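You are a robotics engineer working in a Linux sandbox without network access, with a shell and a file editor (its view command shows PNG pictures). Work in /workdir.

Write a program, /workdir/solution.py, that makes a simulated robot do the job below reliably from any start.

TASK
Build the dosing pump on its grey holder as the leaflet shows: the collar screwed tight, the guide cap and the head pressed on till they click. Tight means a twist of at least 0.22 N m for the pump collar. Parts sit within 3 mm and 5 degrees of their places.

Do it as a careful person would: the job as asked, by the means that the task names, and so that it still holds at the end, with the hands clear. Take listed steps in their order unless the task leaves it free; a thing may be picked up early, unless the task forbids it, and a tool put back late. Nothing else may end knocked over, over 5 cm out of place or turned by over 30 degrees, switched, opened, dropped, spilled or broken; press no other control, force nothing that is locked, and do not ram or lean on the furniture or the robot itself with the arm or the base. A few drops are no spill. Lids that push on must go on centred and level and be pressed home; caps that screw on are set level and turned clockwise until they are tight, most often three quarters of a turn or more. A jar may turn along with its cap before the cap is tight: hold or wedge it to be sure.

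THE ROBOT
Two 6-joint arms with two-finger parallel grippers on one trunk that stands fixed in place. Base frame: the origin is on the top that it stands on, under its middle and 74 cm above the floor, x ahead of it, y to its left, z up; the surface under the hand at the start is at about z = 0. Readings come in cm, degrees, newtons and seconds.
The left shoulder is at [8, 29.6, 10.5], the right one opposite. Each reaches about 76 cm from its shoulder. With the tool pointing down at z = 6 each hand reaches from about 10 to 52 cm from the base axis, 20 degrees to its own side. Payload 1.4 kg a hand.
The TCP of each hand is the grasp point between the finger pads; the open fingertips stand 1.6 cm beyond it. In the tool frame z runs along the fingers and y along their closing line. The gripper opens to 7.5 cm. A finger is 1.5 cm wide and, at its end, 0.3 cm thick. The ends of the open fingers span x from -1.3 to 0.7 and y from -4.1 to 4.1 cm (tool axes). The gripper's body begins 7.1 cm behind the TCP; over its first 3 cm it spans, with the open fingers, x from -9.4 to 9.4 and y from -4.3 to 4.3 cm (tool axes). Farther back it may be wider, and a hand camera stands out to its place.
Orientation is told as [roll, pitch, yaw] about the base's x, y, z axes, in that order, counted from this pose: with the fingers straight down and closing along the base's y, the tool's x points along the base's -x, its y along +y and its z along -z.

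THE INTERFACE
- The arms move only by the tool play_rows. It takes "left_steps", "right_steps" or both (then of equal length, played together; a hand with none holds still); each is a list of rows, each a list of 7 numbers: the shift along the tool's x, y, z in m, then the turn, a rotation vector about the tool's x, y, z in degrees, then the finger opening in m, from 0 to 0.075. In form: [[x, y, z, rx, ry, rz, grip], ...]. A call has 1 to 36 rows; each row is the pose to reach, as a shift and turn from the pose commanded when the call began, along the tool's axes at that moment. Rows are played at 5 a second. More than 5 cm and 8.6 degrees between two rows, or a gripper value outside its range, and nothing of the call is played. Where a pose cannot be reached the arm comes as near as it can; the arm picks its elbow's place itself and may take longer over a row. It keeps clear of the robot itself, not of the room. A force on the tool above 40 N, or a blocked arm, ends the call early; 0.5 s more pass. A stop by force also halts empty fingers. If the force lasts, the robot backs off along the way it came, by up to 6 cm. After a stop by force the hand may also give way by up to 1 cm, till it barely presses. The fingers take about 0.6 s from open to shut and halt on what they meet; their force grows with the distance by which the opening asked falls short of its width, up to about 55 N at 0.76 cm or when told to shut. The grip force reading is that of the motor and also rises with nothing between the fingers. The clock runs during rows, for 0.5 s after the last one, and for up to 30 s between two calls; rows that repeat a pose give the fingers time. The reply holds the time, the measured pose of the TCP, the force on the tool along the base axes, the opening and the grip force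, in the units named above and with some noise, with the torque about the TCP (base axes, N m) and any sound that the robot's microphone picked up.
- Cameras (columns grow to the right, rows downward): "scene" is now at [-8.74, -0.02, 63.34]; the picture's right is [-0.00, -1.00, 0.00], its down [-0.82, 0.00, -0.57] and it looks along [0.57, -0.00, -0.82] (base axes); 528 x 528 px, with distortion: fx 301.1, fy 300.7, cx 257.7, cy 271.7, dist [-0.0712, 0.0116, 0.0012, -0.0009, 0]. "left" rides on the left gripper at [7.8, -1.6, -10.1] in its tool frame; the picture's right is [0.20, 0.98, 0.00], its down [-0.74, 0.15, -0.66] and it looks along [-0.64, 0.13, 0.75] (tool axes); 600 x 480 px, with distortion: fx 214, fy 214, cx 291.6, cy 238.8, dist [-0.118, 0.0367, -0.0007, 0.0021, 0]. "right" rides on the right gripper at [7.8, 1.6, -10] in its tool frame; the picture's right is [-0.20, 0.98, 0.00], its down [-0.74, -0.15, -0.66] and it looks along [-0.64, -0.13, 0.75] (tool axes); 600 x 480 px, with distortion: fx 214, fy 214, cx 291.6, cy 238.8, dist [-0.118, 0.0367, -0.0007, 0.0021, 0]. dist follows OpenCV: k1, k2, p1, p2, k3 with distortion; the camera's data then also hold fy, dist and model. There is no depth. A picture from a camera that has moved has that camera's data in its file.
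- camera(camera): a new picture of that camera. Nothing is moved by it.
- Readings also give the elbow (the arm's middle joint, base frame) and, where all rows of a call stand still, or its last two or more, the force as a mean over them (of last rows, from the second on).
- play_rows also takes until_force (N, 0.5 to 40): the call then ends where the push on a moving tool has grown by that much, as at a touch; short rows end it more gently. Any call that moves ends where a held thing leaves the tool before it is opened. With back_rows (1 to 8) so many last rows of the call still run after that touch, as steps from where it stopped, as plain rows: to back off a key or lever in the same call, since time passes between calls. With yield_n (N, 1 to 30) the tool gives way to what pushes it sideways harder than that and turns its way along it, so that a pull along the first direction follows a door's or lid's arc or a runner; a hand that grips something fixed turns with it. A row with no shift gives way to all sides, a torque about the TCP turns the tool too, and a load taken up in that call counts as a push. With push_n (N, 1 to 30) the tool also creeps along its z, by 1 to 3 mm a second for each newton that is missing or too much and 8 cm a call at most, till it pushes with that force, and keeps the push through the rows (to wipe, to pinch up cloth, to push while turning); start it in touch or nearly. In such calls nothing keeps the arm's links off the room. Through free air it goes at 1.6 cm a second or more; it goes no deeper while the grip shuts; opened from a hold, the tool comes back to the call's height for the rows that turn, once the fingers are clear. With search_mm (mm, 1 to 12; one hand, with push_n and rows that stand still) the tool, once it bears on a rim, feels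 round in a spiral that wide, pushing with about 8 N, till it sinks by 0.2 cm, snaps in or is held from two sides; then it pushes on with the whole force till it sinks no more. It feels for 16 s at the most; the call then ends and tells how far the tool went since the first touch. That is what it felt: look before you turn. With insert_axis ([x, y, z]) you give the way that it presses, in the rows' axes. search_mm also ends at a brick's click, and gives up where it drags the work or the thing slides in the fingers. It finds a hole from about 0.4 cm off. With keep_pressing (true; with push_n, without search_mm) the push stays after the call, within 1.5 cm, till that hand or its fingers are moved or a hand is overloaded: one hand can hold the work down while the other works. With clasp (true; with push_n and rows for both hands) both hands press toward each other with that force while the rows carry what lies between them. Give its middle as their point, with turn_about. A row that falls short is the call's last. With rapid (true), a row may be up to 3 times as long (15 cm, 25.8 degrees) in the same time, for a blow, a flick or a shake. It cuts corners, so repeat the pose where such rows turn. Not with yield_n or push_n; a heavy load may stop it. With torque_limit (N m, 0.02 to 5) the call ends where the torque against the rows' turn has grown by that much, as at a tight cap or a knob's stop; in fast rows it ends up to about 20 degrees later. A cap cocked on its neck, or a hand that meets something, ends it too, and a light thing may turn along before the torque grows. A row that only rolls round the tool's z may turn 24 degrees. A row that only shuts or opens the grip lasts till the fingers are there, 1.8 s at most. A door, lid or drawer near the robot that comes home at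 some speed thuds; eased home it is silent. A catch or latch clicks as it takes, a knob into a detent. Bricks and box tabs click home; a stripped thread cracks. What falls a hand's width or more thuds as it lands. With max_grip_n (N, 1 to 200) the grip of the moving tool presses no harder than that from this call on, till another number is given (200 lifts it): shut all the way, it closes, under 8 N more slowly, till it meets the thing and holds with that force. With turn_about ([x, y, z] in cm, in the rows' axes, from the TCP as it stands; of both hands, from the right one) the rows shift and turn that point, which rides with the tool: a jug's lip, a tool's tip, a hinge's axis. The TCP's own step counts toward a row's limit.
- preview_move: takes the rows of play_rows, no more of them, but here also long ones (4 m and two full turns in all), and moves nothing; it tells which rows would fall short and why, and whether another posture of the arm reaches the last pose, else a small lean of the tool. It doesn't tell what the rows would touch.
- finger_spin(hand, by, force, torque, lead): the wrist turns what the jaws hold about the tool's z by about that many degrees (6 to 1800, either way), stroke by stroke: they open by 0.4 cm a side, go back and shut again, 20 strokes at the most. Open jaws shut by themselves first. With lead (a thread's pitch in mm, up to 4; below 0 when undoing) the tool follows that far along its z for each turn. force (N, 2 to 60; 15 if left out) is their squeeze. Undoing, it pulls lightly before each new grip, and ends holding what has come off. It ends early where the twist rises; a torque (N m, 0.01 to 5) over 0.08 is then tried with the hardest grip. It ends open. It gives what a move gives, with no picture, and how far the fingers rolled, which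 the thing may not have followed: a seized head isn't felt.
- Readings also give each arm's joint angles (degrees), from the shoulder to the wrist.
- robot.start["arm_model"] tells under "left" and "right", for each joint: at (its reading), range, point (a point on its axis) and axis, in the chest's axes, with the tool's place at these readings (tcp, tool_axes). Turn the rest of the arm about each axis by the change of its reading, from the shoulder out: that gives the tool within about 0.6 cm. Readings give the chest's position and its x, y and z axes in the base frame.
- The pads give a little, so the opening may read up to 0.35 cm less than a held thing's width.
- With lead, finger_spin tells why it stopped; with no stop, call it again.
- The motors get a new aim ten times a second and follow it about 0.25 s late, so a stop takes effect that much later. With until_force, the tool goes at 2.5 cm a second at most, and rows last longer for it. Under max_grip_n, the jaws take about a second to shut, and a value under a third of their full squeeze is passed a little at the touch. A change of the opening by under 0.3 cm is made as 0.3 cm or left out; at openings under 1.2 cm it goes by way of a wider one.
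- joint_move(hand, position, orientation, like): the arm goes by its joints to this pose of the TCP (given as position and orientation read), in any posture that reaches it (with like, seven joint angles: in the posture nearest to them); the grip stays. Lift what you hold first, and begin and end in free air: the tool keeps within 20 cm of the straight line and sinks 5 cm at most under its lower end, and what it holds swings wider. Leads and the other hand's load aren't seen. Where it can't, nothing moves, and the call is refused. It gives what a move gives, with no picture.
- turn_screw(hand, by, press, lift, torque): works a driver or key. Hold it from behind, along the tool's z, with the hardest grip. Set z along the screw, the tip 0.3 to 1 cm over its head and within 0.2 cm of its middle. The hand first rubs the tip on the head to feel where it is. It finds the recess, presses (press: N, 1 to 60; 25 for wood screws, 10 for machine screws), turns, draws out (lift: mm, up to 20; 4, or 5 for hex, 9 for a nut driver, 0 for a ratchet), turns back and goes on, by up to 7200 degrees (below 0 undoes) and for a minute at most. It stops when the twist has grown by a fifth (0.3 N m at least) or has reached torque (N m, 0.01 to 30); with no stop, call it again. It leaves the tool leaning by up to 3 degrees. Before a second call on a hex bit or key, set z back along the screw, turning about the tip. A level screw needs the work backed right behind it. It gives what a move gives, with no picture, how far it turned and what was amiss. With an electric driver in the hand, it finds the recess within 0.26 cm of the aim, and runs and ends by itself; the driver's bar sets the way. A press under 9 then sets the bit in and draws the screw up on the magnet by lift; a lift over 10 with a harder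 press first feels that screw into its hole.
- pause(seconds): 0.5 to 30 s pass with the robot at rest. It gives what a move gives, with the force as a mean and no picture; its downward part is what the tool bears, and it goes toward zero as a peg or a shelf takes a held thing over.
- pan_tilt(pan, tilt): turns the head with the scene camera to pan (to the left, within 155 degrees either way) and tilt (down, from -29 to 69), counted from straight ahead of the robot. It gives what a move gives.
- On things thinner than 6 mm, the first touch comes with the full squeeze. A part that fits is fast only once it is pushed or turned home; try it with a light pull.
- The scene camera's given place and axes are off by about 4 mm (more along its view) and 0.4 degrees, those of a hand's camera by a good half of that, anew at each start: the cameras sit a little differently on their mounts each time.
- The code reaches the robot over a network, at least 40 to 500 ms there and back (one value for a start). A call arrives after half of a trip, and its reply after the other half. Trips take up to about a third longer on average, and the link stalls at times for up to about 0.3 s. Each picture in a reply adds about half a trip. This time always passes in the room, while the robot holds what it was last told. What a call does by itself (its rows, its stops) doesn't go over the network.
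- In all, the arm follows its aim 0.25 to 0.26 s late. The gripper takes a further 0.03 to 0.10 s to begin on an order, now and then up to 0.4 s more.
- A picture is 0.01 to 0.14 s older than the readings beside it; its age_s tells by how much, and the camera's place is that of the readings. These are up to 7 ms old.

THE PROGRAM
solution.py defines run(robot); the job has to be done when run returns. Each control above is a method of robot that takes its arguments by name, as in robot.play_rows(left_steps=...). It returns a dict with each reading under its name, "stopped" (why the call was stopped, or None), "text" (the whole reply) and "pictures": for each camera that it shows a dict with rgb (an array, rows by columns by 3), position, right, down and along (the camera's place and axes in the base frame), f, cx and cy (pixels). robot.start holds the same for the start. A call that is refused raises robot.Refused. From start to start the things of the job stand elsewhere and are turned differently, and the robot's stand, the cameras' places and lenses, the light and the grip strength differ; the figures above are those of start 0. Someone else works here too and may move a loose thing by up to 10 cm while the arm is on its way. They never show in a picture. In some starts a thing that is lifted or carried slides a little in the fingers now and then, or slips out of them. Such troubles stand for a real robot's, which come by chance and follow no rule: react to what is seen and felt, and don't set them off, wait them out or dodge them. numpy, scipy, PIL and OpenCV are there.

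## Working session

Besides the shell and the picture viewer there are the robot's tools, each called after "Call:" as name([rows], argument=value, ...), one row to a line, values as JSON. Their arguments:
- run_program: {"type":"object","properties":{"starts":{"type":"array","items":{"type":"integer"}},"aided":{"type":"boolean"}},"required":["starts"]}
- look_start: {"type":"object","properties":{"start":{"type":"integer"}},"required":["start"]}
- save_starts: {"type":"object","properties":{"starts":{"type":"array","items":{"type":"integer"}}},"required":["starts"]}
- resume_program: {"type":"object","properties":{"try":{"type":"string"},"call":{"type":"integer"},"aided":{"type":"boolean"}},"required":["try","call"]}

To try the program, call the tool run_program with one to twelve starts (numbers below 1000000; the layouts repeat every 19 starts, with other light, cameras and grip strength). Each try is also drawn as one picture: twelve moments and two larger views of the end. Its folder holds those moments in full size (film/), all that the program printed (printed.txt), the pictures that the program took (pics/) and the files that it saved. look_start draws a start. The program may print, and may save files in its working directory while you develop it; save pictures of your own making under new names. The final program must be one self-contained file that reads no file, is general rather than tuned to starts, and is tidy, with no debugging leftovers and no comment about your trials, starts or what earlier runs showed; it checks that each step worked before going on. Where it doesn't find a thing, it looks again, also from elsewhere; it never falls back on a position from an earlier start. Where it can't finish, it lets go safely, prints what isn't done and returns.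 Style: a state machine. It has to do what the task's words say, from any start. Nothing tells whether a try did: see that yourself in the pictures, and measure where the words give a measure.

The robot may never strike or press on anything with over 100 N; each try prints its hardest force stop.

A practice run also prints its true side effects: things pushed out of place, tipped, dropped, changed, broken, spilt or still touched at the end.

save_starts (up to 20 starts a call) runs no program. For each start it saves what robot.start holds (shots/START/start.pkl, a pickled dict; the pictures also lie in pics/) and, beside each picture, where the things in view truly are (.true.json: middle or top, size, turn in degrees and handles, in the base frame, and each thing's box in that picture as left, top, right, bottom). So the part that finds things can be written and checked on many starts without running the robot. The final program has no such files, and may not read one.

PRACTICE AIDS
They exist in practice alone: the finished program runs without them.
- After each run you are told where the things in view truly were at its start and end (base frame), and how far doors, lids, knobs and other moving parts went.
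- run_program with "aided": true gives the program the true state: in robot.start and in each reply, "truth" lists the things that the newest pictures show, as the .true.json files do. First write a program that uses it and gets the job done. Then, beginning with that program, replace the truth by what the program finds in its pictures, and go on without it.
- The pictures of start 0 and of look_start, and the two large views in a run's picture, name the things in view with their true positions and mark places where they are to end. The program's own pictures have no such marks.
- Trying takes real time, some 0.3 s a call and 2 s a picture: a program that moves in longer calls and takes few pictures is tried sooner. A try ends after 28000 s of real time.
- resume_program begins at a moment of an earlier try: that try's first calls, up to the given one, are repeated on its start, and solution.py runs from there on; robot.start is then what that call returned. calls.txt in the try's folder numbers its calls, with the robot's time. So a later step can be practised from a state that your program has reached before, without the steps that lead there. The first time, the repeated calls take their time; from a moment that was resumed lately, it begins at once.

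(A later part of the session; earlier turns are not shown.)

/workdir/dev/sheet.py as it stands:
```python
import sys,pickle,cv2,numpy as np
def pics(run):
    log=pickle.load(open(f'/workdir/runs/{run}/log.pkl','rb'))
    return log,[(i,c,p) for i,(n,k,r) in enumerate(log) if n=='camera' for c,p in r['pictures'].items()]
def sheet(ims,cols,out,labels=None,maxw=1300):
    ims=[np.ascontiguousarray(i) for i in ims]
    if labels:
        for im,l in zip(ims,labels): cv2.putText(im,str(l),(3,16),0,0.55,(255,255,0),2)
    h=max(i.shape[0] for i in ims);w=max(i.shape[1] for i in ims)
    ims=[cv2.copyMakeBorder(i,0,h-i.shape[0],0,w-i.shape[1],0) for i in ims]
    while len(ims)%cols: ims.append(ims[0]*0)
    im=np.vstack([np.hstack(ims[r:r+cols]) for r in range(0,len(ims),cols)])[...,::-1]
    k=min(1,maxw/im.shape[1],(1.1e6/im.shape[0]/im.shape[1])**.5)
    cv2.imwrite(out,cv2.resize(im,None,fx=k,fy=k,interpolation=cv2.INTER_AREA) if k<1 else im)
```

```bash
cd /workdir; cat src/g_plan.py; cat src/b_parts.py
```

```text
# ---------------------------------------------------------------- the steps and their grasps

class Step(NamedTuple):
    part: str
    width: float    # across the place where the fingers take it
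    tip: float      # height of the fingertips over its foot
    squeeze: float  # newtons
    over: float     # height of its foot when it is just clear of what is built so far
    entry: float    # ... when it has to be well centred
    seat: float     # ... to which it is lowered
    rest: float     # ... when it is in place; 0 if it drops out of sight
    aside: float = 0.0  # from its axis to the wall by which it is taken
    tilt: float = 0.0   # at which it rests if it has fallen
    waist: float = 0.0  # how far along its axis it is then taken; tip counts from there

    def frame(self, part):
        """The frame in which a grasp of the part, at some pose, is told."""
        return Pose(part.to_world(UP * self.waist)) if self.tilt else Pose(part.p, part.tipping)


STEPS = [
    Step("gasket", 0.6, -0.2, 12, 8.1, 8.1, 8.0, 8.0, aside=2.15),
    Step("barrel", 3.52, 7.0, 25, 8.3, 8.3, 1.76, 1.8),
    Step("ball", 1.6, 0.25, 15, 10.1, 10.1, 10.1, 0),
    Step("cage", 2.95, 0.95, 15, 10.1, 10.1, 9.35, 0),
    Step("spring", 2.6, 1.7, 10, 10.1, 10.1, 8.7, 0),
    Step("piston", 1.3, 5.4, 25, 10.1, 10.1, 8.2, 7.85),
    Step("collar", 5.68, 0.75, 25, 15.7, 8.7, 7.55, 7.7),
    Step("cap", 4.2, 0.3, 40, 15.7, 14.5, 9.3, 9.3),
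    Step("head", 3.96, 1.3, 40, 15.7, 15.6, 14.2, 13.95),
]
UPRIGHT = {step.part: step for step in STEPS}
FALLEN = {part: UPRIGHT[part]._replace(tip=-0.5, tilt=tilt, waist=waist, width=width) for part, tilt, waist, width in (
    ("barrel", 84, 3.2, 3.56), ("piston", 97, 3.3, 1.3), ("collar", 180, 0.85, 5.68), ("cap", 180, 0.5, 4.2),
    ("head", 180, 0.85, 2.68))}
PRESSED = ("cap", "head")
PLAY = {"piston": ((0.05, 0.05, 0.3), (2, 2, 0.1)), "head": (0.3, (4, 4, 5))}  # in shift and turn, when in place
PINCH = np.array([0.05, 0.0, 1.15])
TIP_CORNERS = np.array([(x, 0.0, z) for z, far, near, _ in FINGER[:2] for x in (far, near)])
LOOK_HEIGHT = 4.5
MEETING = np.array([30.0, 0.0, 28.0])
LOOKOUTS = ((65, 18, 18), (30, 18, 18), (20, 29, 24), (-5, 20, 18))  # inwards of straight ahead, reach, lean
SPOUT_YAW = -90.0
GLANCES = ((0, 55), (12, 48), (-12, 62))  # pan and tilt of the head
PATIENCE = 8
SCREW_LEAN, STROKE, THREAD_PITCH = 15.0, 85.0, 0.38
TIGHT = 0.22  # N m
TIGHT_HEIGHT = 6.9


class Grasp(NamedTuple):
    arm: Arm
    heading: float
    lean: float
    opening: float
    aside: float = 0.0
    roll: float = 0.0

    def pose(self, step, part):
        """The tool's pose with its fingers at a part."""
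        axes = turn(about_z(self.heading)[:, 0] * np.radians(self.roll)) @ leaning(self.heading, self.lean)
        overhang = -((TIP_CORNERS - PINCH) @ axes[2]).min() + 0.01 * abs(self.roll)
        return step.frame(part) * Pose(UP * (step.tip + overhang) - axes @ (PINCH + [0, self.aside, 0]), axes)


def carried(body, tool):
    """Where a body is in the tool frame. Any side of the ball may count as its foot."""
    in_hand = tool.inverse() * body.pose
    if body.name == "ball":
        return Pose(in_hand.to_world(UP * BALL_RADIUS), leaning(0, 20).T) * Pose(-UP * BALL_RADIUS)
    return in_hand


def parked(arm, outwards):
    shoulder = arm.chain.points[0] * [1, 1, 0]
    heading = outwards * np.sign(shoulder[1])
    return Pose(shoulder + about_z(heading) @ [max(18, outwards / 3), 0, 24], leaning(heading, 30))


def stood(in_hand, foot, heading):
    """The upright pose of a held part with its foot at a point, when the hand has some heading."""
    return Pose(foot, about_z(heading + 90 - bearing(in_hand.R[1])))


def spares_spout(angle):
    """Whether the fingers keep off the head's spout when it points so far aside of the hand's heading."""
    return abs(abs(wrap(angle)) - 90) > 42


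def grasps(arms, step, body, obstacles, failed):
    """The grasps that reach a part and keep clear of the rest, the best first; unlike ones that failed."""
    foot = step.frame(body.pose).p
    middle = foot + UP * max(step.tip, 0.8)
    near = [obstacle for obstacle in obstacles + SHOULDERS if obstacle.distance(foot[None])[0] < 20]
    openings = {min(step.width + spare, Arm.WIDEST) for spare in (2.2, 1.4, 0.8)}
    swept = {opening: np.vstack([hand_points(step.width), hand_points(opening)]) for opening in openings}
    rolls = (0, -10, 10, -16, 16) if step.part == "ball" else (0,)
    options = []
    for arm in arms:
        radial = arm.heading_to(foot)
        along = wrap(bearing(body.pose.R[:, 2]) - radial + np.array([0, 180]))
        options += [Grasp(arm, radial + swing, *rest) for swing, *rest in itertools.product(
            along if step.tilt % 180 else range(-105, 106, 15), range(-8, 43, 5), openings,
            {step.aside, -step.aside}, rolls)]

    def effort(grasp):
        reach = np.linalg.norm((foot - grasp.arm.chain.points[0])[:2])
        swing = abs(grasp.heading - grasp.arm.heading_to(foot))
        tried = sum(other.arm is grasp.arm and abs(other.heading - grasp.heading) < 25 for other in failed)
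        slant = (abs(grasp.lean - 20) + 3 * max(grasp.lean - 32, 0) + abs(grasp.roll)) / 15
        return swing / 60 + slant + max(reach - 32, 0) / 10 - grasp.opening / 2 + 0.8 * tried

    if step.part == "head" and not step.tilt:
        options = [grasp for grasp in options if spares_spout(body.pose.yaw - grasp.heading) and effort(grasp) < -1]
    queue = sorted((effort(grasp), i, False) for i, grasp in enumerate(options))
    while queue:
        cost, i, rated = heapq.heappop(queue)
        grasp = options[i]
        tool = grasp.pose(step, body.pose)
        if not rated:
            points = tool.to_world(swept[grasp.opening])
            room = min(clearance(points, near), points[-len(BODY_POINTS):, 2].min())
            if step.aside and room <= 0.1:  # the tips may come to rest on what the part lies on
                points[:, 2] = np.maximum(points[:, 2], foot[2] + 0.2)
                room = 0.11 if clearance(points, near) > 0.1 else room
            if room > 0.1 and (points[:, 2].min() > 0 or not grasp.roll):
                sight = middle + np.arange(1.5, 10, 0.5)[:, None] * unit(tool.to_world(grasp.arm.mount.p) - middle)
                hidden = np.clip(0.8 - clearance(sight, near), 0, 1)
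                heapq.heappush(queue, (cost + 3 * max(1.5 - room, 0) ** 2 + 3 * hidden, i, True))
        elif grasp.arm.reaches(tool, LOOK_HEIGHT):
            if clearance(link_points(grasp.arm, grasp.arm.joints_for(tool)), obstacles) > LINK_RADIUS:
                yield grasp


def meeting(giver, in_hand, taker, step):
    """The pose in which one hand holds a part out, and the grasp, in the part's frame, with which the other takes it."""
    held = cKDTree(in_hand.to_local(hand_points(giver.opening + 1.0)))
    opening, ways, options = min(step.width + 1.8, Arm.WIDEST), [], []
    points = np.vstack([hand_points(step.width), hand_points(opening)])
    for grasp in (Grasp(taker, heading, lean, opening) for heading in range(0, 360, 30) for lean in (15, 28, 40)):
        room = held.query(grasp.pose(step, Pose()).to_world(points))[0].min()
        if room > 0.9 and (step.part != "head" or spares_spout(grasp.heading)):
            ways.append((min(room, 2.0) - grasp.lean / 100, grasp))
    for swing, lean, roll in itertools.product(range(-50, 51, 25), range(10, 111, 20), range(-90, 91, 30)):
        tool = Pose(MEETING, leaning(giver.heading_to(MEETING) + swing, lean) @ about_z(roll))
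        ease = min(giver.leeway(tool), 20.0)
        for room, grasp in ways if ease else ():
            leeway = min(ease, taker.leeway(tool * in_hand * grasp.pose(step, Pose(UP * LOOK_HEIGHT / 2))))
            options.append((leeway * room, tool, grasp))
    merit, tool, grasp = max(options, key=lambda option: option[0], default=(0, None, None))
    if not merit:
        raise Setback("the hands cannot meet")
    return tool, grasp


# ---------------------------------------------------------------- the parts

RIM = 7.9
MOUTH = 10.15
STEM = 7.58
BALL_RADIUS = 0.8

SHAPES = {
    "holder": [
        block("wood", (-4.5, -5.0, 0.0), (4.5, 5.0, 1.06)),
        Lathe("grey", [(1.9, 1.1), (2.48, 1.1), (2.48, RIM - 0.08), (2.4, RIM), (2.0, RIM), (1.9, RIM - 0.12)]),
    ] + [rod("steel", (x, y, 1.1), (x, y, 1.16), 0.36) for x in (-3.5, 3.5) for y in (-4.0, 4.0)],
    "tray": [block("wood", (-6.2, -3.5, 0.0), (6.2, 3.5, 0.62)), rod("steel", (-3.35, 0, 0.62), (-3.35, 0, 0.8), 0.8)]
    + [rod("steel", (x, y, 0.62), (x, y, 0.68), 0.33) for x, y in ((-5.35, 2.65), (5.35, -2.65))],
    "bar": [block("wood", (1.55, -3.0, 0.62), (3.55, 3.0, 1.66))],
    "gasket": [Lathe("black", [(1.86, 0), (2.45, 0), (2.45, 0.38), (1.94, 0.38), (1.86, 0.3)])],
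    "barrel": [Lathe("white", [(0, 0), (1.65, 0), (1.8, 0.2), (1.8, 6.52), (2.45, 6.52), (2.45, 6.85), (1.76, 6.85),
                               (1.76, 8.36), (1.63, 8.36), (1.58, 8.2), (1.58, 1.0), (0, 1.0)])],
    "ball": [Ball("steel", 0.76, BALL_RADIUS)],
    "cage": [Lathe("red", [(0.46, 0), (1.4, 0), (1.48, 1.8), (0.46, 1.8)])],
    "spring": [Lathe("steel", [(0, 0), (1.25, 0), (1.25, 2.95), (0, 2.95)])],
    "piston": [
        Lathe("black", [(0, 0.22), (1.5, 0.22), (1.5, 1.0), (0, 1.0)]),
        rod("white", (0, 0, 1.0), (0, 0, 1.28), 1.45),
        rod("pale", (0, 0, 1.28), (0, 0, STEM), 0.65),
        rod("hand", (0, 0, STEM), (0, 0, STEM + 0.005), 0.43),
    ],
    "collar": [Lathe("blue", [(2.6, 0), (2.84, 0), (2.84, 1.95), (2.72, 2.1), (1.87, 2.1), (1.87, 2.0), (2.6, 2.0)])],
    "cap": [Lathe("red", [(1.8, 0), (2.1, 0), (2.1, 1.06), (2.0, 1.17), (1.09, 1.17), (1.09, 1.98), (0.74, 1.98),
                          (0.74, 1.0), (1.8, 1.0)])],
    "head": [
        Lathe("blue", [(0, 0), (1.34, 0), (1.34, 1.78), (1.98, 1.78), (1.98, 2.57), (1.72, 2.9), (0, 2.9)]),
        rod("blue", (1.8, 0, 2.2), (6.1, 0, 2.2), 0.42),
        rod("blue", (6.05, 0, 2.25), (6.6, 0, 1.25), 0.38),
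    ],
}

# Cuts across a finger, in the tool frame: z, x of its far edge, x of its near edge, thickness.
FINGER = [(1.68, -0.25, 0.45, 0.16), (1.28, -0.6, 0.67, 0.26), (-1.12, -2.37, 0.68, 0.68), (-4.52, -5.1, 0.69, 2.1),
          (-6.22, -5.1, 0.68, 2.3)]


GRIPPER = block("hand", (-9.4, -4.3, -10.0), (0.7, 4.3, -6.0))


def finger_solids(opening):
    solids = []
    for side, cuts in itertools.product((-1, 1), (FINGER[:3], FINGER[2:])):
        solids.append(Hull("hand", [(x, side * (opening / 2 + y), z) for z, far, near, thickness in cuts
                                    for x in (far, near) for y in (0, thickness)]))
    return solids
```

```bash
cd /workdir; cat dev/scatter.py; cat dev/harness.py; cat dev/lib.py; wc runs/038_start*/out.txt
```

```text
"""practice only: drops each part on the way to the pump, to see how parts land and to practise finding them"""
from harness import *
def scatter(robot,names=None,seed=0):
    rng=np.random.default_rng(seed)
    job=drive(robot,stop=lambda j,n:n=='find',quiet=True); px=G['px']; px.log=open('log.pkl','ab'); out=sys.stdout; sys.stdout=open('out.txt','a',buffering=1); res=[]
    for step in STEPS:
        if names and step.part not in names: continue
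        job.todo=[step]+[s for s in STEPS if s is not step]; job.setbacks=0; job.grasp=None; st=job.find
        try:
            for _ in range(8):
                st=st()
                if st.__name__=='carry': break
            else: continue
            a=job.arm; call=job.link.call; k=int(rng.integers(3,10))
            def cut(control,**kw):
                if control=='play_rows':
                    rows=kw[a.hand+'_steps'][:k+2]
                    for r in rows[k:]: r[6]=job.grasp.opening/100
                    kw[a.hand+'_steps']=rows
                return call(control,**kw)
            job.link.call=cut
            try: job.travel(a,job.tool_for(job.on_axis(step.over+2.5)))
            except Setback as e: print(e)
            del job.link.call; a.command=a.read_pose; a.anchor(); z=(a.pose*job.in_hand).p; job.held=None; a.set_grip(7.5); a.rise(3); job.park_both(); job.link.view('scene')
            res.append(f'{step.part} k{k} from {z} {true_of(step.part)}')
        except Setback as e: res.append(f'{step.part} {e}'); job.held=None
    job.todo=list(STEPS); job.setbacks=0; job.grasp=None; job.brought=False; job.park_both(); save_job(job,'find'); res.append(f'ck {px.n}')
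    try: job.look_around()
    except Setback: pass
    px.log.close(); sys.stdout=out; print(*res,sep='\n')

def rescue(robot,run,n,names):
    """practice only: rights the named fallen parts and puts them down again"""
    names=list(names); lib.PATIENCE=3
    def begin(job):
        name=names.pop(0); job.todo=[UPRIGHT[name]]+[s for s in STEPS if s.part!=name]; job.dropped=True; job.setbacks=0; job.failed=[]; job.grasp=job.held=None; job.brought=False; job.bench.loose.pop(name,None)
    carry=lib.Job.carry
    def carry_(job):
        if job.step.tilt or not job.gripping: return carry(job)
        job.put_down(); print('RIGHTED',job.step.part,true_of(job.step.part))
        return nxt(job)
    def nxt(job):
        if not names: job.park_both(); return None
        begin(job); return job.find
    carry_.__name__='carry'; lib.Job.carry=carry_
    gu=lib.Job.give_up
    lib.Job.give_up=lambda job:(gu(job),nxt(job))[1]
    drive(robot,resume=(run,n),state='find',setup=begin,quiet=True)

def butter(robot,names,seed=0):
    """practice only: the whole job, with the named parts let fall once on their way"""
    names=set(names); rng=np.random.default_rng(seed); lib.PATIENCE=4; carry=lib.Job.carry
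    def carry_(job):
        if job.step.part not in names or job.step.tilt or not job.gripping or not job.fits_on(job.arm,job.in_hand,2.5): return carry(job)
        names.discard(job.step.part); a=job.arm; call=job.link.call; job.brought=True
        def cut(control,**kw):
            if control=='play_rows':
                n=len(kw[a.hand+'_steps']); k=int(rng.integers(2,max(3,n-5))); rows=kw[a.hand+'_steps'][:k+2]
                for r in rows[k:]: r[6]=job.grasp.opening/100
                kw[a.hand+'_steps']=rows
            return call(control,**kw)
        job.link.call=cut
        try: job.travel(a,job.tool_for(job.on_axis(job.step.over+2.5)))
        except Setback as e: pass
        del job.link.call; a.command=a.read_pose; a.anchor(); a.rise(2); a.set_grip(0); job.link.view('scene')
        raise Setback(f'LET FALL {true_of(job.step.part)}')
    carry_.__name__='carry'; lib.Job.carry=carry_
    drive(robot,quiet=True)
"""dev wrapper: logs calls, fits; checkpoints at each state; optional truth for finding"""
import resource, lib, pickle, os, time, traceback, copy
from lib import *
class Proxy:
    def __init__(s,robot,n=0): s.r=robot; s.start=robot.start; s.Refused=robot.Refused; s.n=n; s.log=open('log.pkl','wb'); s.truth={}; s.note(robot.start)
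    def note(s,r):
        for t in r.get('truth') or []:
            if t['name']!='leaflet' or t['centre'][1]<40: s.truth[t['name']]=t
    def __getattr__(s,name):
        def f(**k):
            r=getattr(s.r,name)(**k); s.n+=1; s.note(r)
            pickle.dump([(s.n,name,k,dict(r))],s.log); s.log.flush()
            extra=[l for l in r['text'].split('\n') if l.split(':')[0] not in KNOWN and 'joints allow' not in l and l!='taken']
            if r['stopped'] or extra: print(f'   [{s.n} {name}]',r['stopped'],extra)
            return r
        return f
KNOWN={'time_s','chest position','chest axes','head pan, tilt'}|{h+'_'+k for h in('left','right') for k in('position','orientation','force','ft_torque','opening','finger_force','joint angles','elbow','mean force')}
G={'px':None,'k':0,'state':'','draw':True,'job':None}
_fit=lib.fit
def fit_logged(views,bodies,priors,*a,**k):
    sup=_fit(views,bodies,priors,*a,**k)
    if G['draw'] and any(b.name not in('holder','tray','fingers') and b not in G['job'].bench.built for b in bodies):
        t=time.process_time(); os.makedirs('fits',exist_ok=True); G['k']+=1
        ims=[overlay(v,bodies,420,span=2) for v in views]
        lab=[' '.join(f'{b.name[:4]}{sup[v,b][0]*100:.0f}' for b in bodies if (v,b) in sup and sup[v,b][1]) for v in views]; G['sup']=sup
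        sheet(ims,len(ims),f"fits/{G['px'].n:04d}_{G['state']}_{G['k']}.jpg",lab)
    return sup
lib.fit=fit_logged
def wrap_method(cls,name,after):
    f=getattr(cls,name)
    def g(self,*a,**k):
        r=f(self,*a,**k); after(self,r,*a,**k); return r
    g.__name__=name; setattr(cls,name,g)
def true_of(name):
    n={v:k for k,v in TN.items()}[name]; t=G['px'].truth.get(n)
    return t and f"true {t['centre']} tilt {t['tilt']} z {t['foot_top_z']}"+(f" yaw {t['yaw']}" if name=='head' else '')
def save_job(job,state):
    r=job.link.robot; rd=job.link.reading; job.link.robot=None; job.link.reading={k:v for k,v in rd.items() if k!='pictures'}
    os.makedirs('ck',exist_ok=True); pickle.dump((job,state,G['px'].truth),open(f"ck/{G['px'].n}.pkl",'wb')); job.link.robot=r; job.link.reading=rd
def drive(robot,resume=None,stop=None,state=None,setup=None,quiet=False):
    out=sys.stdout
    if quiet: sys.stdout=open('out.txt','w',buffering=1)
    if resume:
        run,n=resume; px=Proxy(robot,n); job,name,truth=pickle.load(open(glob.glob(f'/workdir/runs/{run}*/ck/{n}.pkl')[0],'rb')); job.link.robot=px; upgrade(job)
        px.truth={**truth,**px.truth}; name=state or name
    else:
        px=Proxy(robot); job=lib.Job(px); name='start'
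    G['px']=px; G['job']=job
    if setup: setup(job)
    try:
        while name:
            G['state']=name+'_'+(job.todo[0].part if job.todo else ''); save_job(job,name)
            print(f"== {px.n} t={job.link.reading['time_s']} cpu={time.process_time():.0f}/{resource.getrusage(0).ru_maxrss>>10} {G['state']}")
            if stop and stop(job,name): break
            nxt=job.advance(getattr(job,name)) if hasattr(job,'advance') else getattr(job,name)()
            name=nxt.__name__ if nxt else None
    except Exception: print(traceback.format_exc()[-1500:])
    finally:
        px.log.close(); sys.stdout=out
        if quiet:
            L=open('out.txt').read().split('\n'); print(*[l[:150] for l in L if l and (l[0] not in ' =' or 'File' in l)][:14],'END',G['state'],sep='\n')
    return job
def verbose():
    J=lib.Job
    wrap_method(J,'measure_held',lambda s,r,**k:print('  held',s.held.pose.p-s.on_axis(0),f'tilt {s.held.pose.tilt:.1f} yaw {s.held.pose.yaw:.0f} sup',np.array(r),'in',s.in_hand.p,f'o {s.arm.opening}','F',s.link.reading[s.arm.hand+'_force'],true_of(s.held.name)))
    wrap_method(J,'sight_part',lambda s,r,arm,b,*a:print('  part',b.item.pose.p,f't{b.item.pose.tilt:.0f} sup {r:.2f} toolerr',s.arm.pose.p-s.grasp.pose(s.step,b.item.pose).p,true_of(b.item.name)))
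    wrap_method(J,'inspect',lambda s,r:(lambda b:print('  stance',b.pose.to_world(UP*height_of(b.name)/2),f't{b.pose.tilt:.0f} y{bearing(b.pose.R[:,2]):.0f}',true_of(b.name)))(s.bench.loose[s.step.part]))
    wrap_method(J,'approach',lambda s,r:s.grasp and print('  grasp',s.arm.hand,np.array(s.grasp[1:]),'radial',round(s.arm.heading_to(s.arm.pose.p))))
    wrap_method(lib.Arm,'calibrate',lambda s,r,*a:print('  cal',s.hand,s.offsets,s.base_shift,f'max {r:.1f}'))
    wrap_method(lib.Arm,'set_grip',lambda s,r,*a:print('  grip',a,s.opening,s.link.reading[s.hand+'_finger_force']))
    wrap_method(lib.Arm,'slide',lambda s,r,g,*a,**k:print('     slide err',s.pose.p-g.p))
    wrap_method(lib.Arm,'nudge',lambda s,r,p,g,ax,*a,**k:print('     nudge err',(s.pose.to_world(p)-g)[ax]))

    wrap_method(J,'scan',lambda s,r,g,**k:print('  scan',len(g),' '.join(f"{n[:4]}({b.pose.p[0]:.0f},{b.pose.p[1]:.0f})" for n,b in s.bench.loose.items())))
    wrap_method(J,'sight_on_pump',lambda s,r,h:print('  built',r.body.name,r.body.pose.p-s.on_axis(0),f'tilt {r.body.pose.tilt:.1f} yaw {r.body.pose.yaw:.1f} {r.score:.2f}',true_of(r.body.name)))
    wrap_method(lib.Arm,'anchor',lambda s,r:print('     anchor',s.hand))
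    wrap_method(J,'note',lambda s,r,e:isinstance(e,ValueError) and print(traceback.format_exc()[-900:]))
    wrap_method(J,'stroke',lambda s,r,*a,**k:s.arm.grip==0 and print('   stroke',f'{s.swing:.1f} twist {s.twist:.2f} free {np.median(s.free_twists or [0]):.2f}',s.bench.built[-1].pose.p-s.on_axis(0),true_of('collar')))
    wrap_method(J,'sight_stem',lambda s,r:print('  stem',r[0]-s.on_axis(0),round(r[1],2),true_of('piston')))
    wrap_method(lib.Arm,'follow',lambda s,r,*a,**k:k.get('load') is not None and print('   load',k['load'][2],(s.pose*G['job'].in_hand).p-G['job'].on_axis(0),round((s.pose*G['job'].in_hand).tilt,1),r[s.hand+'_force']))
    wrap_method(J,'sight_barrel',lambda s,r:print('  inside',r))
import glob,sys,pickle,json
sys.path.insert(0,'/workdir/dev')
for _f in sorted(glob.glob('/workdir/src/*.py')): exec(compile(open(_f).read(),_f,'exec'))
from sheet import sheet,pics
np.set_printoptions(precision=2,suppress=True,linewidth=200)
TP=np.array([(x,y,0.) for x in np.arange(10,50,1.5) for y in np.arange(-32,30,1.5)])
TN={'gasket':'gasket','pump barrel':'barrel','valve ball':'ball','ball cage':'cage','pump spring':'spring','piston':'piston','pump collar':'collar','guide cap':'cap','pump head':'head'}
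def true_bodies(things):
    B={}
    for t in things:
        if t['name'] in TN:
            n=TN[t['name']]; p=np.array(t['centre'],float); p[2]=t['foot_top_z'][0] if n!='ball' else p[2]-.8
            R=about_z(t['yaw']) if n=='head' else np.eye(3)
            if n=='head': p-=R[:,0]*2.5
            B[n]=Body(n,Pose(p,R))
    return B
def overlay(view,bodies,zoom=3,box=None,span=2,pad=15):
    o=Outline(view,bodies); im=np.clip(view.colour*150,0,255).astype(np.uint8)
    if not len(o.uv): return im
    off,w=o.measure(view,span)
    if box is None: box=np.r_[np.maximum(o.uv.min(0)-pad,0),np.minimum(o.uv.max(0)+pad,view.size)].astype(int)
    if zoom>20: zoom=zoom/max(box[2]-box[0],box[3]-box[1])
    im=cv2.resize(im[box[1]:box[3],box[0]:box[2]],None,fx=zoom,fy=zoom,interpolation=cv2.INTER_CUBIC)
    for uv,n,d,k in zip(o.uv,o.normal,off,w):
        a=(uv-box[:2]+.5)*zoom-.5; b=(uv+n*d-box[:2]+.5)*zoom-.5
        cv2.circle(im,tuple((a*8).astype(int)),10,(0,255,0) if k>.12 and abs(d)<1 else (255,0,255),-1,cv2.LINE_AA,3)
        if k>.12: cv2.line(im,tuple((a*8).astype(int)),tuple((b*8).astype(int)),(255,255,0),1,cv2.LINE_AA,3)
    return im[::-1,::-1] if view.f[0]<260 else im
def dims(views,bodies,span=2.5,acc=None,show=True):
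    acc={} if acc is None else acc
    for v in views:
        o=Outline(v,bodies,1.5)
        if not len(o.uv): continue
        off,w=o.measure(v,span)
        for k in np.flatnonzero(w>.2):
            b=bodies[o.owner[k]]; s=b.solids[o.solid[k]]; F=b.pose*s.frame; L=F.to_local(o.points[k])
            if isinstance(s,Lathe):
                r=np.hypot(*L[:2]); on=np.abs(s.a-[r,L[2]]).max(1)<1e-6
                key=(b.name,int(o.solid[k]),'circ' if on.any() else 'side',round(r,2),round(L[2],2) if on.any() else -1)
                D=np.array([[L[0]/r,L[1]/r,0],[0,0,1]])@F.R.T
            elif isinstance(s,Hull): continue
            elif 0:
                e=[0 if abs(L[a]-s.ends[0,a])<1e-6 else 1 if abs(L[a]-s.ends[1,a])<1e-6 else -1 for a in range(3)]
                a=0 if e[0]>=0 else 1
                if e[2]<0: continue
                key=(b.name,int(o.solid[k]),'xy'[a],round(abs(L[a]),2),round(L[2],2)); D=np.array([np.eye(3)[a]*np.sign(L[a]),[0,0,1]])@F.R.T
            else:
                key=(b.name,0,'ball',s.radius,-1); D=np.array([unit(L),[0,0,0]])@F.R.T
            J=(v.project(o.points[k]+1e-3*D)-o.uv[k])@o.normal[k]*1e3
            acc.setdefault(key,[]).append((J[0],J[1],off[k],w[k]))
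    if show:
        for key in sorted(acc):
            A=np.array(acc[key])
            if len(A)<12: continue
            x=np.zeros(2)
            for _ in range(5):
                ww=A[:,3]/(1+((A[:,2]-A[:,:2]@x)/.5)**2); H=(A[:,:2].T*ww)@A[:,:2]+np.eye(2)*30
                x=np.linalg.solve(H,(A[:,:2].T*ww)@A[:,2])
            print(*key,len(A),'dr,dz',x,'sd',np.sqrt(np.diag(np.linalg.inv(H))))
    return acc
def tool_of(log,i,c):
    for j in range(i,-1,-1):
        r=log[j][2]
        if c+'_position' in r: return Pose(r[c+'_position'],tool_axes(*r[c+'_orientation'])),r
def records(path):
    f=open(path,'rb')
    while True:
        try: yield from pickle.load(f)
        except (EOFError,pickle.UnpicklingError): return
def load(run,ck=None):
    d=sorted(glob.glob(f'/workdir/runs/{run}*' if not run.endswith('/') else f'/workdir/runs/{run}'))[0]; log={n:(name,k,r) for n,name,k,r in records(d+'/log.pkl')}
    cks=sorted(int(f.split('/')[-1][:-4]) for f in glob.glob(d+'/ck/*.pkl'))
    job=pickle.load(open(f'{d}/ck/{ck if ck is not None else cks[-1]}.pkl','rb'))[0]
    return log,job
def view_at(log,job,n):
    name,k,r=log[n]; c=k['camera']; v=View(r['pictures'][c],TP)
    if c!='scene':
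        a=[a for a in job.arms if a.hand==c][0]; rd=next((log[m][2] for m in range(n,0,-1) if m in log and c+'_opening' in log[m][2]),job.link.reading); v.joints=a.chain.solve(Pose(rd[c+'_position'],tool_axes(*rd[c+'_orientation']))); v.pose=a.pose_at(v.joints)*a.mount
        o=next((log[m][2][c+'_opening'] for m in range(n,0,-1) if m in log and c+'_opening' in log[m][2]),7.5); v.fingers=Fingers(v,a.mount,o)
    return v
def raw(log,ns,out='/workdir/view/a.png',cols=3,box=None,zoom=1):
    ims=[]
    for n in ns:
        c=log[n][1]['camera']; im=log[n][2]['pictures'][c]['rgb']; im=im if c=='scene' else im[::-1,::-1]
        if box: im=im[box[1]:box[3],box[0]:box[2]]
        ims.append(cv2.resize(np.ascontiguousarray(im),None,fx=zoom,fy=zoom,interpolation=cv2.INTER_CUBIC))
    sheet(ims,cols,out,[f"{n} {log[n][1]['camera']}" for n in ns])
def truth_of_start(s):
    th={}
    for c in ['scene','left','right']:
        for t in json.load(open(f'/workdir/shots/{s%19}/pics/000_{c}.true.json'))['things']: th.setdefault(t['name'],t)
    return th
def job_at(log,job,n):
    m=next(m for m in range(n,0,-1) if m in log and 'left_position' in log[m][2]); job.link.reading=log[m][2]
    c=log[n][1]['camera']; v=View(log[n][2]['pictures'][c],TP); v.camera=c
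    if c!='scene':
        a=[a for a in job.arms if a.hand==c][0]; v.joints=a.q; v.pose=a.pose*a.mount; v.fingers=Fingers(v,a.mount,a.opening)
    return v
def draw_bodies(v,bodies,posts=()):
    im=np.clip(v.colour*150,0,255).astype(np.uint8)
    for b in bodies:
        for c in b.clouds[:3]:
            uv=v.project(c); uv=uv[uv[:,0]>-9e3].astype(np.int32)
            if len(uv): cv2.polylines(im,[cv2.convexHull(uv)],True,(255,255,0),1)
    for p in posts:
        a=np.linspace(0,6.28,20); c=np.array([p.frame.p+[p.radius*np.cos(t),p.radius*np.sin(t),z] for t in a for z in(0,p.top)])
        uv=v.project(c); uv=uv[uv[:,0]>-9e3].astype(np.int32)
        if len(uv): cv2.polylines(im,[cv2.convexHull(uv)],True,(255,0,255),1)
    return im
class Replay:
    class Refused(Exception): pass
    def __init__(s,log,n): s.log,s.n=log,n
    def __getattr__(s,name):
        def f(**k):
            while True:
                s.n+=1; nm,kk,r=s.log[s.n]
                if nm==name and kk.get('camera')==k.get('camera'): return r
                if 'left_position' in r: s.job.link.reading=r
        return f
def replay(run,n,log=None):
    log=log or load(run+'/',0)[0]
    job,state,truth=pickle.load(open(f'/workdir/runs/{run}/ck/{n}.pkl','rb')); job.link.robot=Replay(log,n); job.link.robot.job=job
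    return job
def states(run,pat):
    import re
    return [(int(n),s) for n,s in re.findall(r'== (\d+) t=\S+ cpu=\S+ ('+pat+r')\n',open(f'/workdir/runs/{run}/out.txt').read())]
_replay=replay
def upgrade(job):
    for a in job.arms:
        if not hasattr(a,'learnt'): a.learnt=np.zeros(6)
    if not hasattr(job,'brought'): job.brought=False
    return job
def replay(run,n,log=None): return upgrade(_replay(run,n,log))
_upgrade=upgrade
def upgrade(job):
    b=job.bench
    for body in b.fixed+list(b.loose.values())+([job.held] if job.held else []): body.solids=SHAPES[body.name]
    if job.grasp is not None and len(job.grasp)<len(Grasp._fields): job.grasp=Grasp(*job.grasp)
    return _upgrade(job)
def ck(run,n): return upgrade(pickle.load(open(f'/workdir/runs/{run}/ck/{n}.pkl','rb'))[0])
def true_at(job,run,name):
    h=job.bench.holder.pose.p; return true_bodies(truth_of_start(int(run[9:])).values())[name].pose.p+h-np.array([28 if h[0]<30.5 else 33,-5 if h[1]<-2.5 else 0,0])
_upgrade2=upgrade
def upgrade(job):
    if not hasattr(job,'dropped'): job.dropped=False
    return _upgrade2(job)
  115  1054  6491 runs/038_start69/out.txt
  160  1463  8951 runs/038_start70/out.txt
  183  1776 10755 runs/038_start71/out.txt
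  349  3559 20841 runs/038_start72/out.txt
  807  7852 47038 total
```

```bash
cd /workdir; for s in 69 70; do echo "#### $s"; sed -n '/barrel: LET FALL/,$p' runs/038_start$s/out.txt | grep -v 'slide err' | cut -c1-190; done
```

```text
#### 69
barrel: LET FALL true [46.9, -1.1, 2.2] tilt 84 z [-0.7, 5.1]
== 104 t=213.3 cpu=71/262 recover_barrel
  grip (4.82,) 4.78 0.2
barrel: the left hand cannot reach [37.  2. 26.]
== 105 t=214.9 cpu=72/262 recover_barrel
== 105 t=214.9 cpu=72/262 check_barrel
  built barrel [0.13 0.09 5.04] tilt 3.9 yaw -90.0 0.16 true [46.9, -1.1, 2.2] tilt 84 z [-0.7, 5.1]
barrel: it is not on the pump
== 108 t=218.7 cpu=78/262 find_barrel
  scan 1 cap(43,-8) cage(24,18) head(31,-16) coll(21,3) pist(43,-0) ball(36,20) spri(38,-27)
== 111 t=232.4 cpu=83/262 look_around_barrel
  scan 9 cap(43,-8) cage(24,18) head(31,-16) coll(21,3) pist(43,-0) ball(36,20) spri(38,-27) barr(49,36)
== 130 t=270.2 cpu=265/345 inspect_barrel
barrel: it is not where it was seen
== 132 t=304.2 cpu=268/345 recover_barrel
== 132 t=304.2 cpu=268/345 check_barrel
  built barrel [-0.28 -0.2   5.67] tilt 2.4 yaw -90.1 0.18 true [46.9, -1.1, 2.2] tilt 84 z [-0.7, 5.1]
barrel: it is not on the pump
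== 136 t=315.9 cpu=275/345 find_barrel
Not done: barrel, ball, cage, spring, piston, collar, cap, head
#### 70
barrel: LET FALL true [44.7, -5.6, 2.2] tilt 84 z [-1.5, 5.9]
== 155 t=295.6 cpu=87/299 recover_barrel
  grip (4.82,) 4.83 0.0
barrel: the left hand cannot reach [36.  1. 26.]
== 156 t=297.2 cpu=87/299 recover_barrel
== 156 t=297.2 cpu=87/299 check_barrel
  built barrel [ 0.16 -0.24  5.18] tilt 3.0 yaw -90.3 0.11 true [44.7, -5.6, 2.2] tilt 84 z [-1.5, 5.9]
barrel: it is not on the pump
== 159 t=301.0 cpu=94/299 find_barrel
  scan 1 cap(32,-27) cage(32,22) head(25,-15) coll(44,-11) pist(40,-26) spri(24,-3) ball(32,20)
== 162 t=315.0 cpu=98/299 look_around_barrel
  scan 9 cap(32,-27) cage(32,22) head(25,-15) coll(44,-11) pist(40,-26) spri(24,-3) ball(32,20) barr(42,-4)
== 181 t=352.5 cpu=268/362 inspect_barrel
  stance [44.8  -5.08  1.99] t82 y-41 true [44.7, -5.6, 2.2] tilt 84 z [-1.5, 5.9]
== 183 t=386.3 cpu=271/362 approach_barrel
  grasp right [139.18   7.     4.96   0.     0.  ] radial 34
== 184 t=394.1 cpu=271/362 pick_barrel
  part [41.64 -2.42  1.41] t83 sup 0.47 toolerr [ 0.35 -0.07  4.73] true [44.7, -5.6, 2.2] tilt 84 z [-1.5, 5.9]
  part [41.66 -2.45  1.49] t83 sup 0.46 toolerr [ 0.09 -0.04  1.58] true [44.7, -5.6, 2.2] tilt 84 z [-1.5, 5.9]
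  part [41.68 -2.45  1.5 ] t83 sup 0.00 toolerr [0.11 0.05 0.92] true [44.7, -5.6, 2.2] tilt 84 z [-1.5, 5.9]
barrel: it is not where it was seen
== 189 t=398.9 cpu=272/362 recover_barrel
== 189 t=398.9 cpu=272/362 check_barrel
  built barrel [0.24 0.12 2.61] tilt 7.5 yaw -90.1 0.17 true [44.7, -5.6, 2.2] tilt 84 z [-1.5, 5.9]
barrel: it is not on the pump
== 193 t=410.1 cpu=280/362 find_barrel
Not done: barrel, ball, cage, spring, piston, collar, cap, head
```

```bash
cd /workdir; cat src/d_find.py
```

```text
# ---------------------------------------------------------------- finding things

# A paint's colour on a wall and on a top, where the table's is 1, 1, 1.
LOOKS = np.array([{
    "wood": ((0.65, 0.42, 0.3), (1.05, 0.68, 0.42)), "grey": ((0.6, 0.62, 0.66), (0.8, 0.83, 0.88)),
    "black": ((0.3, 0.3, 0.3), (0.3, 0.3, 0.3)), "white": ((1.05, 1.05, 1.05), (1.42, 1.42, 1.42)),
    "pale": ((1.22, 1.22, 1.22), (1.4, 1.4, 1.4)), "steel": ((0.78, 0.78, 0.78), (0.95, 0.95, 0.95)),
    "red": ((0.95, 0.22, 0.25), (1.3, 0.33, 0.37)), "blue": ((0.25, 0.55, 0.88), (0.45, 0.82, 1.27)),
    "hand": ((0.3, 0.3, 0.3), (0.3, 0.3, 0.3))}[paint] for paint in PAINTS])
COLOURED, PLAIN = ("collar", "cap", "head", "cage"), ("piston", "barrel", "gasket", "spring", "ball")
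SURE, LIKELY, FAINT = 0.72, 0.48, 0.3
BENCH_LOW, BENCH_HIGH = np.array([2.0, -42.0]), np.array([58.0, 42.0])
SPOTS = np.stack(np.meshgrid(*map(np.arange, BENCH_LOW, BENCH_HIGH, (0.4, 0.4)), [0.0], indexing="ij"), -1)[:, :, 0]
LEAFLET = [Hull("white", [(x, y, z) for x, z in ((0, 0), (11.5, 27), (15, 0)) for y in (-21, 21)])]


def surface_points(solids):
    return np.vstack([solid.frame.to_world(solid.corners) for solid in solids])


def silhouette(view, clouds, margin):
    """A mask of the convex outlines of some clouds of points, grown by margin pixels."""
    mask = np.zeros(view.size[::-1], np.uint8)
    for cloud in clouds:
        uv = view.project(cloud)
        uv = uv[uv[:, 0] > -9e3].astype(np.int32)
        if len(uv):
            cv2.fillConvexPoly(mask, cv2.convexHull(uv), 1)
    return cv2.dilate(mask, cv2.getStructuringElement(cv2.MORPH_ELLIPSE, (2 * margin + 1,) * 2)) > 0


def cut_out(image, corner, size):
    """A box of an image, empty where it overhangs."""
    return cv2.warpAffine(image, np.c_[np.eye(2), -corner], tuple(size), flags=cv2.INTER_NEAREST)


def on_table(view, uv, height=0.0):
    """The points at some height that pixels show; far off for those that look upwards."""
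    rays = view.rays(uv)
    return view.pose.p + rays * ((height - view.pose.p[2]) / np.minimum(rays[:, 2], -1e-3))[:, None]


def within_bench(points, margin=0.0):
    return ((points[..., :2] > BENCH_LOW - margin) & (points[..., :2] < BENCH_HIGH + margin)).all(-1)


def find_leaflet(view):
    """The leaflet, by its foot: a long line beyond which the picture turns bright. None if there is none."""
    light = view.colour.mean(-1)

    def brightening(pose, across):
        x, y = np.meshgrid([0.7, -0.6, -1.2, -1.8], across)
        seen = sample(light, view.project(pose.to_world(np.stack([x, y, 0 * x], -1))))
        return seen[:, 0] - seen[:, 1:].max(1)

    lines = [Pose((x, 0, 0), about_z(yaw)) for x in np.arange(40, 64, 0.4) for yaw in range(-12, 13)]
    steps = [np.percentile(brightening(line, np.arange(-18, 18.1, 1.0)), 30) for line in lines]
    line, step = lines[np.argmax(steps)], max(steps)
    if step < 0.03:
        return None
    across = np.arange(-40, 40.1, 0.5)
    middle = across[np.convolve(ramp(brightening(line, across), 0, step) - 0.5, np.ones(85), "same").argmax()]
    return Body("leaflet", line * Pose((-0.8, middle, 0)), LEAFLET)


def features(ratio, steel=0.0):
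    """How a picture, scaled by its ground, departs from it: in colour and in fine ripple."""
    return np.dstack([blur(ratio, 0.7) - 1, 7 * np.maximum(ripple_of(ratio) + steel - 0.012, 0)]).astype(np.float32)


class Template:
    """A shape drawn into a small box of a view."""

    def __init__(self, view, body, low, high):
        grid = np.stack(np.meshgrid(*map(np.arange, low, high)), -1)
        rays = view.rays(grid)
        far, _, self.paint, _ = (a.reshape(grid.shape[:2]) for a in cast([body], view.pose.p, rays))
        points = rays.reshape(grid.shape[:2] + (3,)) * np.minimum(far, 1e3)[..., None]
        down, right = (np.diff(points, axis=axis, prepend=0, append=0) for axis in (0, 1))
        steps = [np.where(np.linalg.norm(a, axis=-1, keepdims=True) < np.linalg.norm(b, axis=-1, keepdims=True), a, b)
                 for a, b in ((down[:-1], down[1:]), (right[:, :-1], right[:, 1:]))]
        top = np.abs(unit(np.cross(*steps))[..., 2:])
        self.colour = LOOKS[self.paint, 0] * (1 - top) + LOOKS[self.paint, 1] * top
        self.window = cv2.dilate((self.paint != NOTHING).astype(np.float32), np.ones((3, 3)), iterations=4)

    def features(self, ground):
        ratio = np.where(self.paint[..., None] == NOTHING, 1.0, self.colour / ground)
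        return features(blur(ratio, 0.8), 0.06 * blur(self.paint == PAINTS.index("steel"), 1.0))


class Sighting(NamedTuple):
    score: float
    body: Body


class Foreground:
    """What a view shows in front of the table, the boards and the leaflet, where no clouds of points hide it."""

    def __init__(self, view, clouds, boards, sheets):
        self.view, colour = view, view.colour
        self.open = ~silhouette(view, clouds, 3)
        coarse = np.stack(np.meshgrid(*[np.arange(1.5, size, 4) for size in view.size]), -1)
        near = within_bench(on_table(view, coarse), 12.0).reshape(coarse.shape[:2])
        self.open &= cv2.resize(near.astype(np.uint8), tuple(view.size), interpolation=cv2.INTER_NEAREST) > 0
        light = colour.mean(-1)
        plain = (np.ptp(colour, axis=-1) < 0.25 * light) & (light > 0.5)
        self.bare = ~silhouette(view, boards + sheets, 3)
        inner = np.ones((7, 7), bool)
        board = ndimage.binary_erosion(silhouette(view, boards, 0), inner[2:, 2:])
        sheet = ndimage.binary_erosion(silhouette(view, sheets, 0), inner)
        sheet &= ndimage.binary_erosion(plain & (light > 0.75), inner[4:, 4:])
        self.grounds, self.features = [], np.zeros(colour.shape[:2] + (4,), np.float32)
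        for area, typical in ((self.bare, plain), (board, paint_match("wood", colour) > 0.5), (sheet, plain)):
            usual = area & typical & self.open
            if usual.sum() > 100:
                self.features[area] = features(self._over_ground(usual))[area]
                self.grounds.append((area, np.median(colour[usual], axis=0)))

    def _over_ground(self, usual):
        """The picture divided by the smooth colour of some of its pixels, odd ones left out."""
        colour, weight = self.view.colour, usual
        mean = np.r_[np.median(colour[usual], axis=0), 1.0].astype(np.float32)
        for tolerance in (0.2, 0.1, 0.1):
            small = cv2.resize(np.dstack([colour, np.ones_like(usual)]) * weight[..., None], None, fx=0.25, fy=0.25,
                               interpolation=cv2.INTER_AREA)
            small = cv2.resize(blur(small, 2.5) + 0.02 * blur(small, 8.0) + 1e-4 * mean, tuple(self.view.size))
            ratio = colour / small[..., :3] * small[..., 3:]
            weight = usual & (np.abs(ratio.mean(-1) - 1) < tolerance)
        return ratio

    def close(self, body):
        """Leave out a body that has been recognised."""
        self.open &= ~silhouette(self.view, body.clouds, 1)

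    def tiles(self, paint, size):
        """Middles of the squares of the picture in which something of a paint may be."""
        colour = self.view.colour
        fitting = paint_match(paint, colour) > 0.7 if paint in ("red", "blue", "wood") else np.ptp(colour, axis=-1) < 0.3
        rows, columns = np.nonzero(fitting & self.open & (np.linalg.norm(self.features, axis=-1) > 0.17))
        squares, counts = np.unique(np.c_[columns, rows] // size, axis=0, return_counts=True)
        return squares[counts > 5] * size + size // 2

    def _scores(self, template, corner, span):
        """How well the template fits, from 0 to 1, at each shift up to span pixels."""
        box = (corner - span, np.add(template.window.shape[::-1], 2 * span))
        sums = np.zeros((4, 2 * span + 1, 2 * span + 1))
        for area, ground in self.grounds:
            weight = np.float32(cut_out(np.uint8(area & self.open), *box))
            if weight.any():
                seen, expected = cut_out(self.features, *box) * weight[..., None], template.features(ground)
                sums += [cv2.matchTemplate(image, kernel, cv2.TM_CCORR) for image, kernel in (
                    (seen, expected), ((seen ** 2).sum(-1), template.window),
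                    (weight, (expected ** 2).sum(-1)), (weight, np.float32(template.paint != NOTHING)))]
        shared, there, wanted, shown = np.maximum(sums, 1e-3)
        likeness = shared / np.sqrt((there + 0.002 * template.window.sum()) * wanted)
        return likeness * ramp(shared / wanted, 0.1, 0.5) * ramp(shown / (template.paint != NOTHING).sum(), 0.15, 0.75) ** 0.5

    def likeness(self, name, stance, spots, span=22):
        """How much the picture looks like a shape with its middle over each spot, and how much of that it shows."""
        view, points = self.view, stance.to_world(surface_points(SHAPES[name]))
        lift, scores = UP * (points[:, 2].max() / 2), np.zeros(view.size[::-1] + 2 * span + 1, np.float32)
        for pixel in self.tiles(SHAPES[name][0].paint, 2 * span):
            spot = on_table(view, pixel, lift[2])[0] - lift
            uv = view.project(points + spot)
            low, high = np.floor(uv.min(0)).astype(int) - 4, np.ceil(uv.max(0)).astype(int) + 5
            if within_bench(spot, 12.0) and (high - low).max() < 170:
                template = Template(view, Body(name, stance.shifted(spot)), low, high)
                rows, columns = (slice(middle - span, middle + span + 1) for middle in pixel[::-1])
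                scores[rows, columns] = self._scores(template, low, span)
        uv = view.project(spots + lift)
        shown = sample(blur(self.open, 2.0), uv) * view.shows(uv)
        return sample(scores, uv) * shown, shown

    def contours(self, name, spots):
        """The same by edges alone, for an upright round shape whose colour says little."""
        view, body = self.view, Body(name, Pose())
        dy, dx = np.gradient(blur(np.log(view.colour.mean(-1) + 0.02), 0.6))
        grain = blur(np.dstack([dy * dy - dx * dx, -2 * dx * dy]) / (dx * dx + dy * dy + 0.008 ** 2)[..., None], 0.8)
        grain = np.float32(np.dstack([grain, np.ones_like(dx)]) * self.open[..., None])
        away = (spots - view.pose.p) * [1, 1, 0]
        bands = np.round(7 * np.log(np.maximum(np.linalg.norm(away, axis=-1), 5))) * view.shows(view.project(spots + 5 * UP))
        score, shown = np.zeros((2,) + bands.shape)
        for band in np.unique(bands[bands > 0]):
            eye, here = np.array([-np.exp(band / 7), 0, view.pose.p[2]]), bands == band
            points, tangents = map(np.vstack, zip(*[solid.edges(eye, 0.9) for solid in body.solids]))
            aside = 0.03 * unit(np.cross(tangents, points - eye))
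            depths = [cast([body], eye, unit(points + side - eye))[0] for side in (aside, -aside)]
            near, far = np.sort(depths, axis=0) - np.linalg.norm(points - eye, axis=1)
            rim, ahead = (np.abs(near) < 0.4) & (far > 1), unit(away[here])
            axes = np.stack([ahead, np.cross(UP, ahead), 0 * ahead + UP], 1)
            points = spots[here, None] + points[rim] @ axes
            uv = view.project(points)
            u, v = np.moveaxis(unit(view.project(points + 0.05 * tangents[rim] @ axes) - uv), -1, 0)
            seen = sample(grain, uv) * view.shows(uv)[..., None]
            score[here] = 1.35 * (seen[..., 0] * (u * u - v * v) + seen[..., 1] * 2 * u * v).mean(1)
            shown[here] = seen[..., 2].mean(1)
        return score, shown

    def close_strangers(self):
        """Leave out the coloured things that are left, and tell their centres, radii and heights."""
        view, things = self.view, []
        colour, eye = view.colour, view.pose.p
        vivid = self.open & self.bare & (np.ptp(colour, axis=-1) > 0.6 * colour.mean(-1) + 0.1)
        self.open &= ~ndimage.binary_dilation(vivid, iterations=4)
        for hue in range(3):
            labels, count = ndimage.label(ndimage.binary_closing(vivid & (colour.argmax(-1) == hue), iterations=2))
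            for label in np.flatnonzero(np.bincount(labels.ravel())[1:] > 20) + 1:
                spots = on_table(view, np.argwhere(labels == label)[:, ::-1]) - eye
                ranges, angles = np.hypot(*spots.T[:2]), np.arctan2(spots[:, 1], spots[:, 0])
                radius = np.ptp(angles) * ranges.min() / 2 + 0.2
                centre = eye + about_z(np.degrees(angles.min() + angles.max()) / 2)[:, 0] * (ranges.min() + radius)
                height = eye[2] * (1 - (ranges.min() + radius) / ranges.max())
                if radius < 6 and within_bench(centre, 4.0):
                    things.append((centre, radius + 0.6, 1.3 * height + 1.0))
        return things


def uppermost(view, axis):
    """What a view down the barrel shows last put into it, by the colours along some circles."""
    def circles(height, radii, image=view.colour):
        angle = np.linspace(0, 2 * np.pi, 72, endpoint=False)
        around = np.reshape(radii, (-1, 1, 1)) * np.c_[np.cos(angle), np.sin(angle), 0 * angle]
        return sample(image, view.project(axis + height * UP + around))

    def red_share(colour):
        return np.mean(colour[..., 0] - colour[..., 1] > 0.15 * colour.mean(-1))

    rim = circles(MOUTH, 1.69)
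    white, cage = np.median(rim), red_share(circles(4.6, (0.55, 0.65, 0.75))) > 0.45
    across = circles(7.6, np.arange(0.85, 1.56, 0.05)).mean(-1) / white
    valleys = np.maximum(np.minimum.accumulate(across), np.minimum.accumulate(across[::-1])[::-1])
    coils = np.median((across - valleys).max(0)) > 0.12
    crossed = np.percentile(circles(MOUTH, (1.69, 1.8, 2.0), view.ripple), 85) > 0.08 * white
    if red_share(rim) > 0.15 or coils and (crossed or not cage):
        return "blocked"
    if cage:
        return "spring" if coils else "cage"
    return "ball" if np.median(circles(3.5, 0.55)) < 0.6 * white else "nothing"


def radius_of(name):
    return np.linalg.norm(surface_points(SHAPES[name][:1])[:, :2], axis=1).max()


def height_of(name):
    return surface_points(SHAPES[name])[:, 2].max()


def stances(name, tilt):
    """The poses in which a shape may rest at some tilt, with its middle over the origin."""
    tipped = Pose(R=turn([0, np.radians(tilt), 0]))
    if tilt:
        points = tipped.to_world(surface_points(SHAPES[name]))
        tipped.p = -np.array([tipped.R[0, 2] * height_of(name) / 2, 0, points[:, 2].min()])
    return [Pose(R=about_z(yaw)) * tipped for yaw in range(0, 360, 15 if name == "head" or tilt % 180 else 360)]


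def aim_spout(head, views):
    """Turn the head to where the views show its spout, unless that is about where it points already."""
    poses = [head.pose * Pose(R=about_z(yaw)) for yaw in range(0, 360, 2)]
    spout = np.linspace((3.4, 0, 2.2), (6.0, 0, 2.2), 8)
    points, blue = np.array([pose.to_world(spout) for pose in poses]), 0
    for view in views:
        uv = view.project(points)
        blue += np.where(view.shows(uv), paint_match("blue", sample(view.colour, uv)), 0.3).mean(1)
    blue = ndimage.gaussian_filter1d(blue, 2.0, mode="wrap")
    if blue.max() > blue[0] + 0.15:
        head.pose = poses[blue.argmax()]


def standing(body, askew=False):
    """The belief that a body rests about where it was seen; if it may be askew, also at another height and tilt."""
    middle, turning = UP * height_of(body.name) / 2, 15 if body.name == "head" or askew and body.pose.tilt > 60 else 0.1
    if askew:
        return Prior(body, body.pose, (1.5, 1.5, 0.3), (10, 10, turning), pivot=middle)
    return Prior(body, body.pose, (1.5, 1.5, 0.02), (0.1, 0.1, turning))


def best_stance(view, body, tilts):
    """Of the ways in which a shape may rest where a body is, the one whose outline fits a close picture best."""
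    middle, sightings = body.pose.to_world(UP * height_of(body.name) / 2), []
    floor = np.vstack(body.clouds)[:, 2].min()
    for stance in itertools.chain(*(stances(body.name, tilt) for tilt in tilts)):
        guess = Body(body.name, stance.shifted(np.r_[middle[:2], floor]))
        shifts = {(view, guess): Outline(view, [guess]).best_shift(view, 24)}
        share, count = fit([view], [guess], [standing(guess, askew=True)], (7, 5, 3, 2, 2), shifts)[view, guess]
        sightings.append(Sighting(share * count / (count + 8), guess))
    return max(sightings, key=lambda sighting: sighting.score)


def locate(grounds, name, spots, free, tilt=0):
    """The free spot at which the views agree best that a shape is, upright or fallen to some tilt."""
    best, by_edges = Sighting(0.0, None), name == "barrel" and not tilt
    for stance in stances(name, tilt):
        scores, shown = np.swapaxes([ground.contours(name, spots) if by_edges else ground.likeness(name, stance, spots)
                                     for ground in grounds], 0, 1)
        nearby, shown = ndimage.maximum_filter([scores, shown], (1, 1, 3, 3)).sum(1)
        merit = (0.9 * nearby + 0.1 * scores.sum(0)) / np.maximum(shown, min(len(grounds), 2)) * free
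        at = np.unravel_index(merit.argmax(), merit.shape)
        if merit[at] > best.score:
            best = Sighting(merit[at], Body(name, stance.shifted(spots[at])))
    if best.body and name == "head":
        aim_spout(best.body, [ground.view for ground in grounds])
    return best
```

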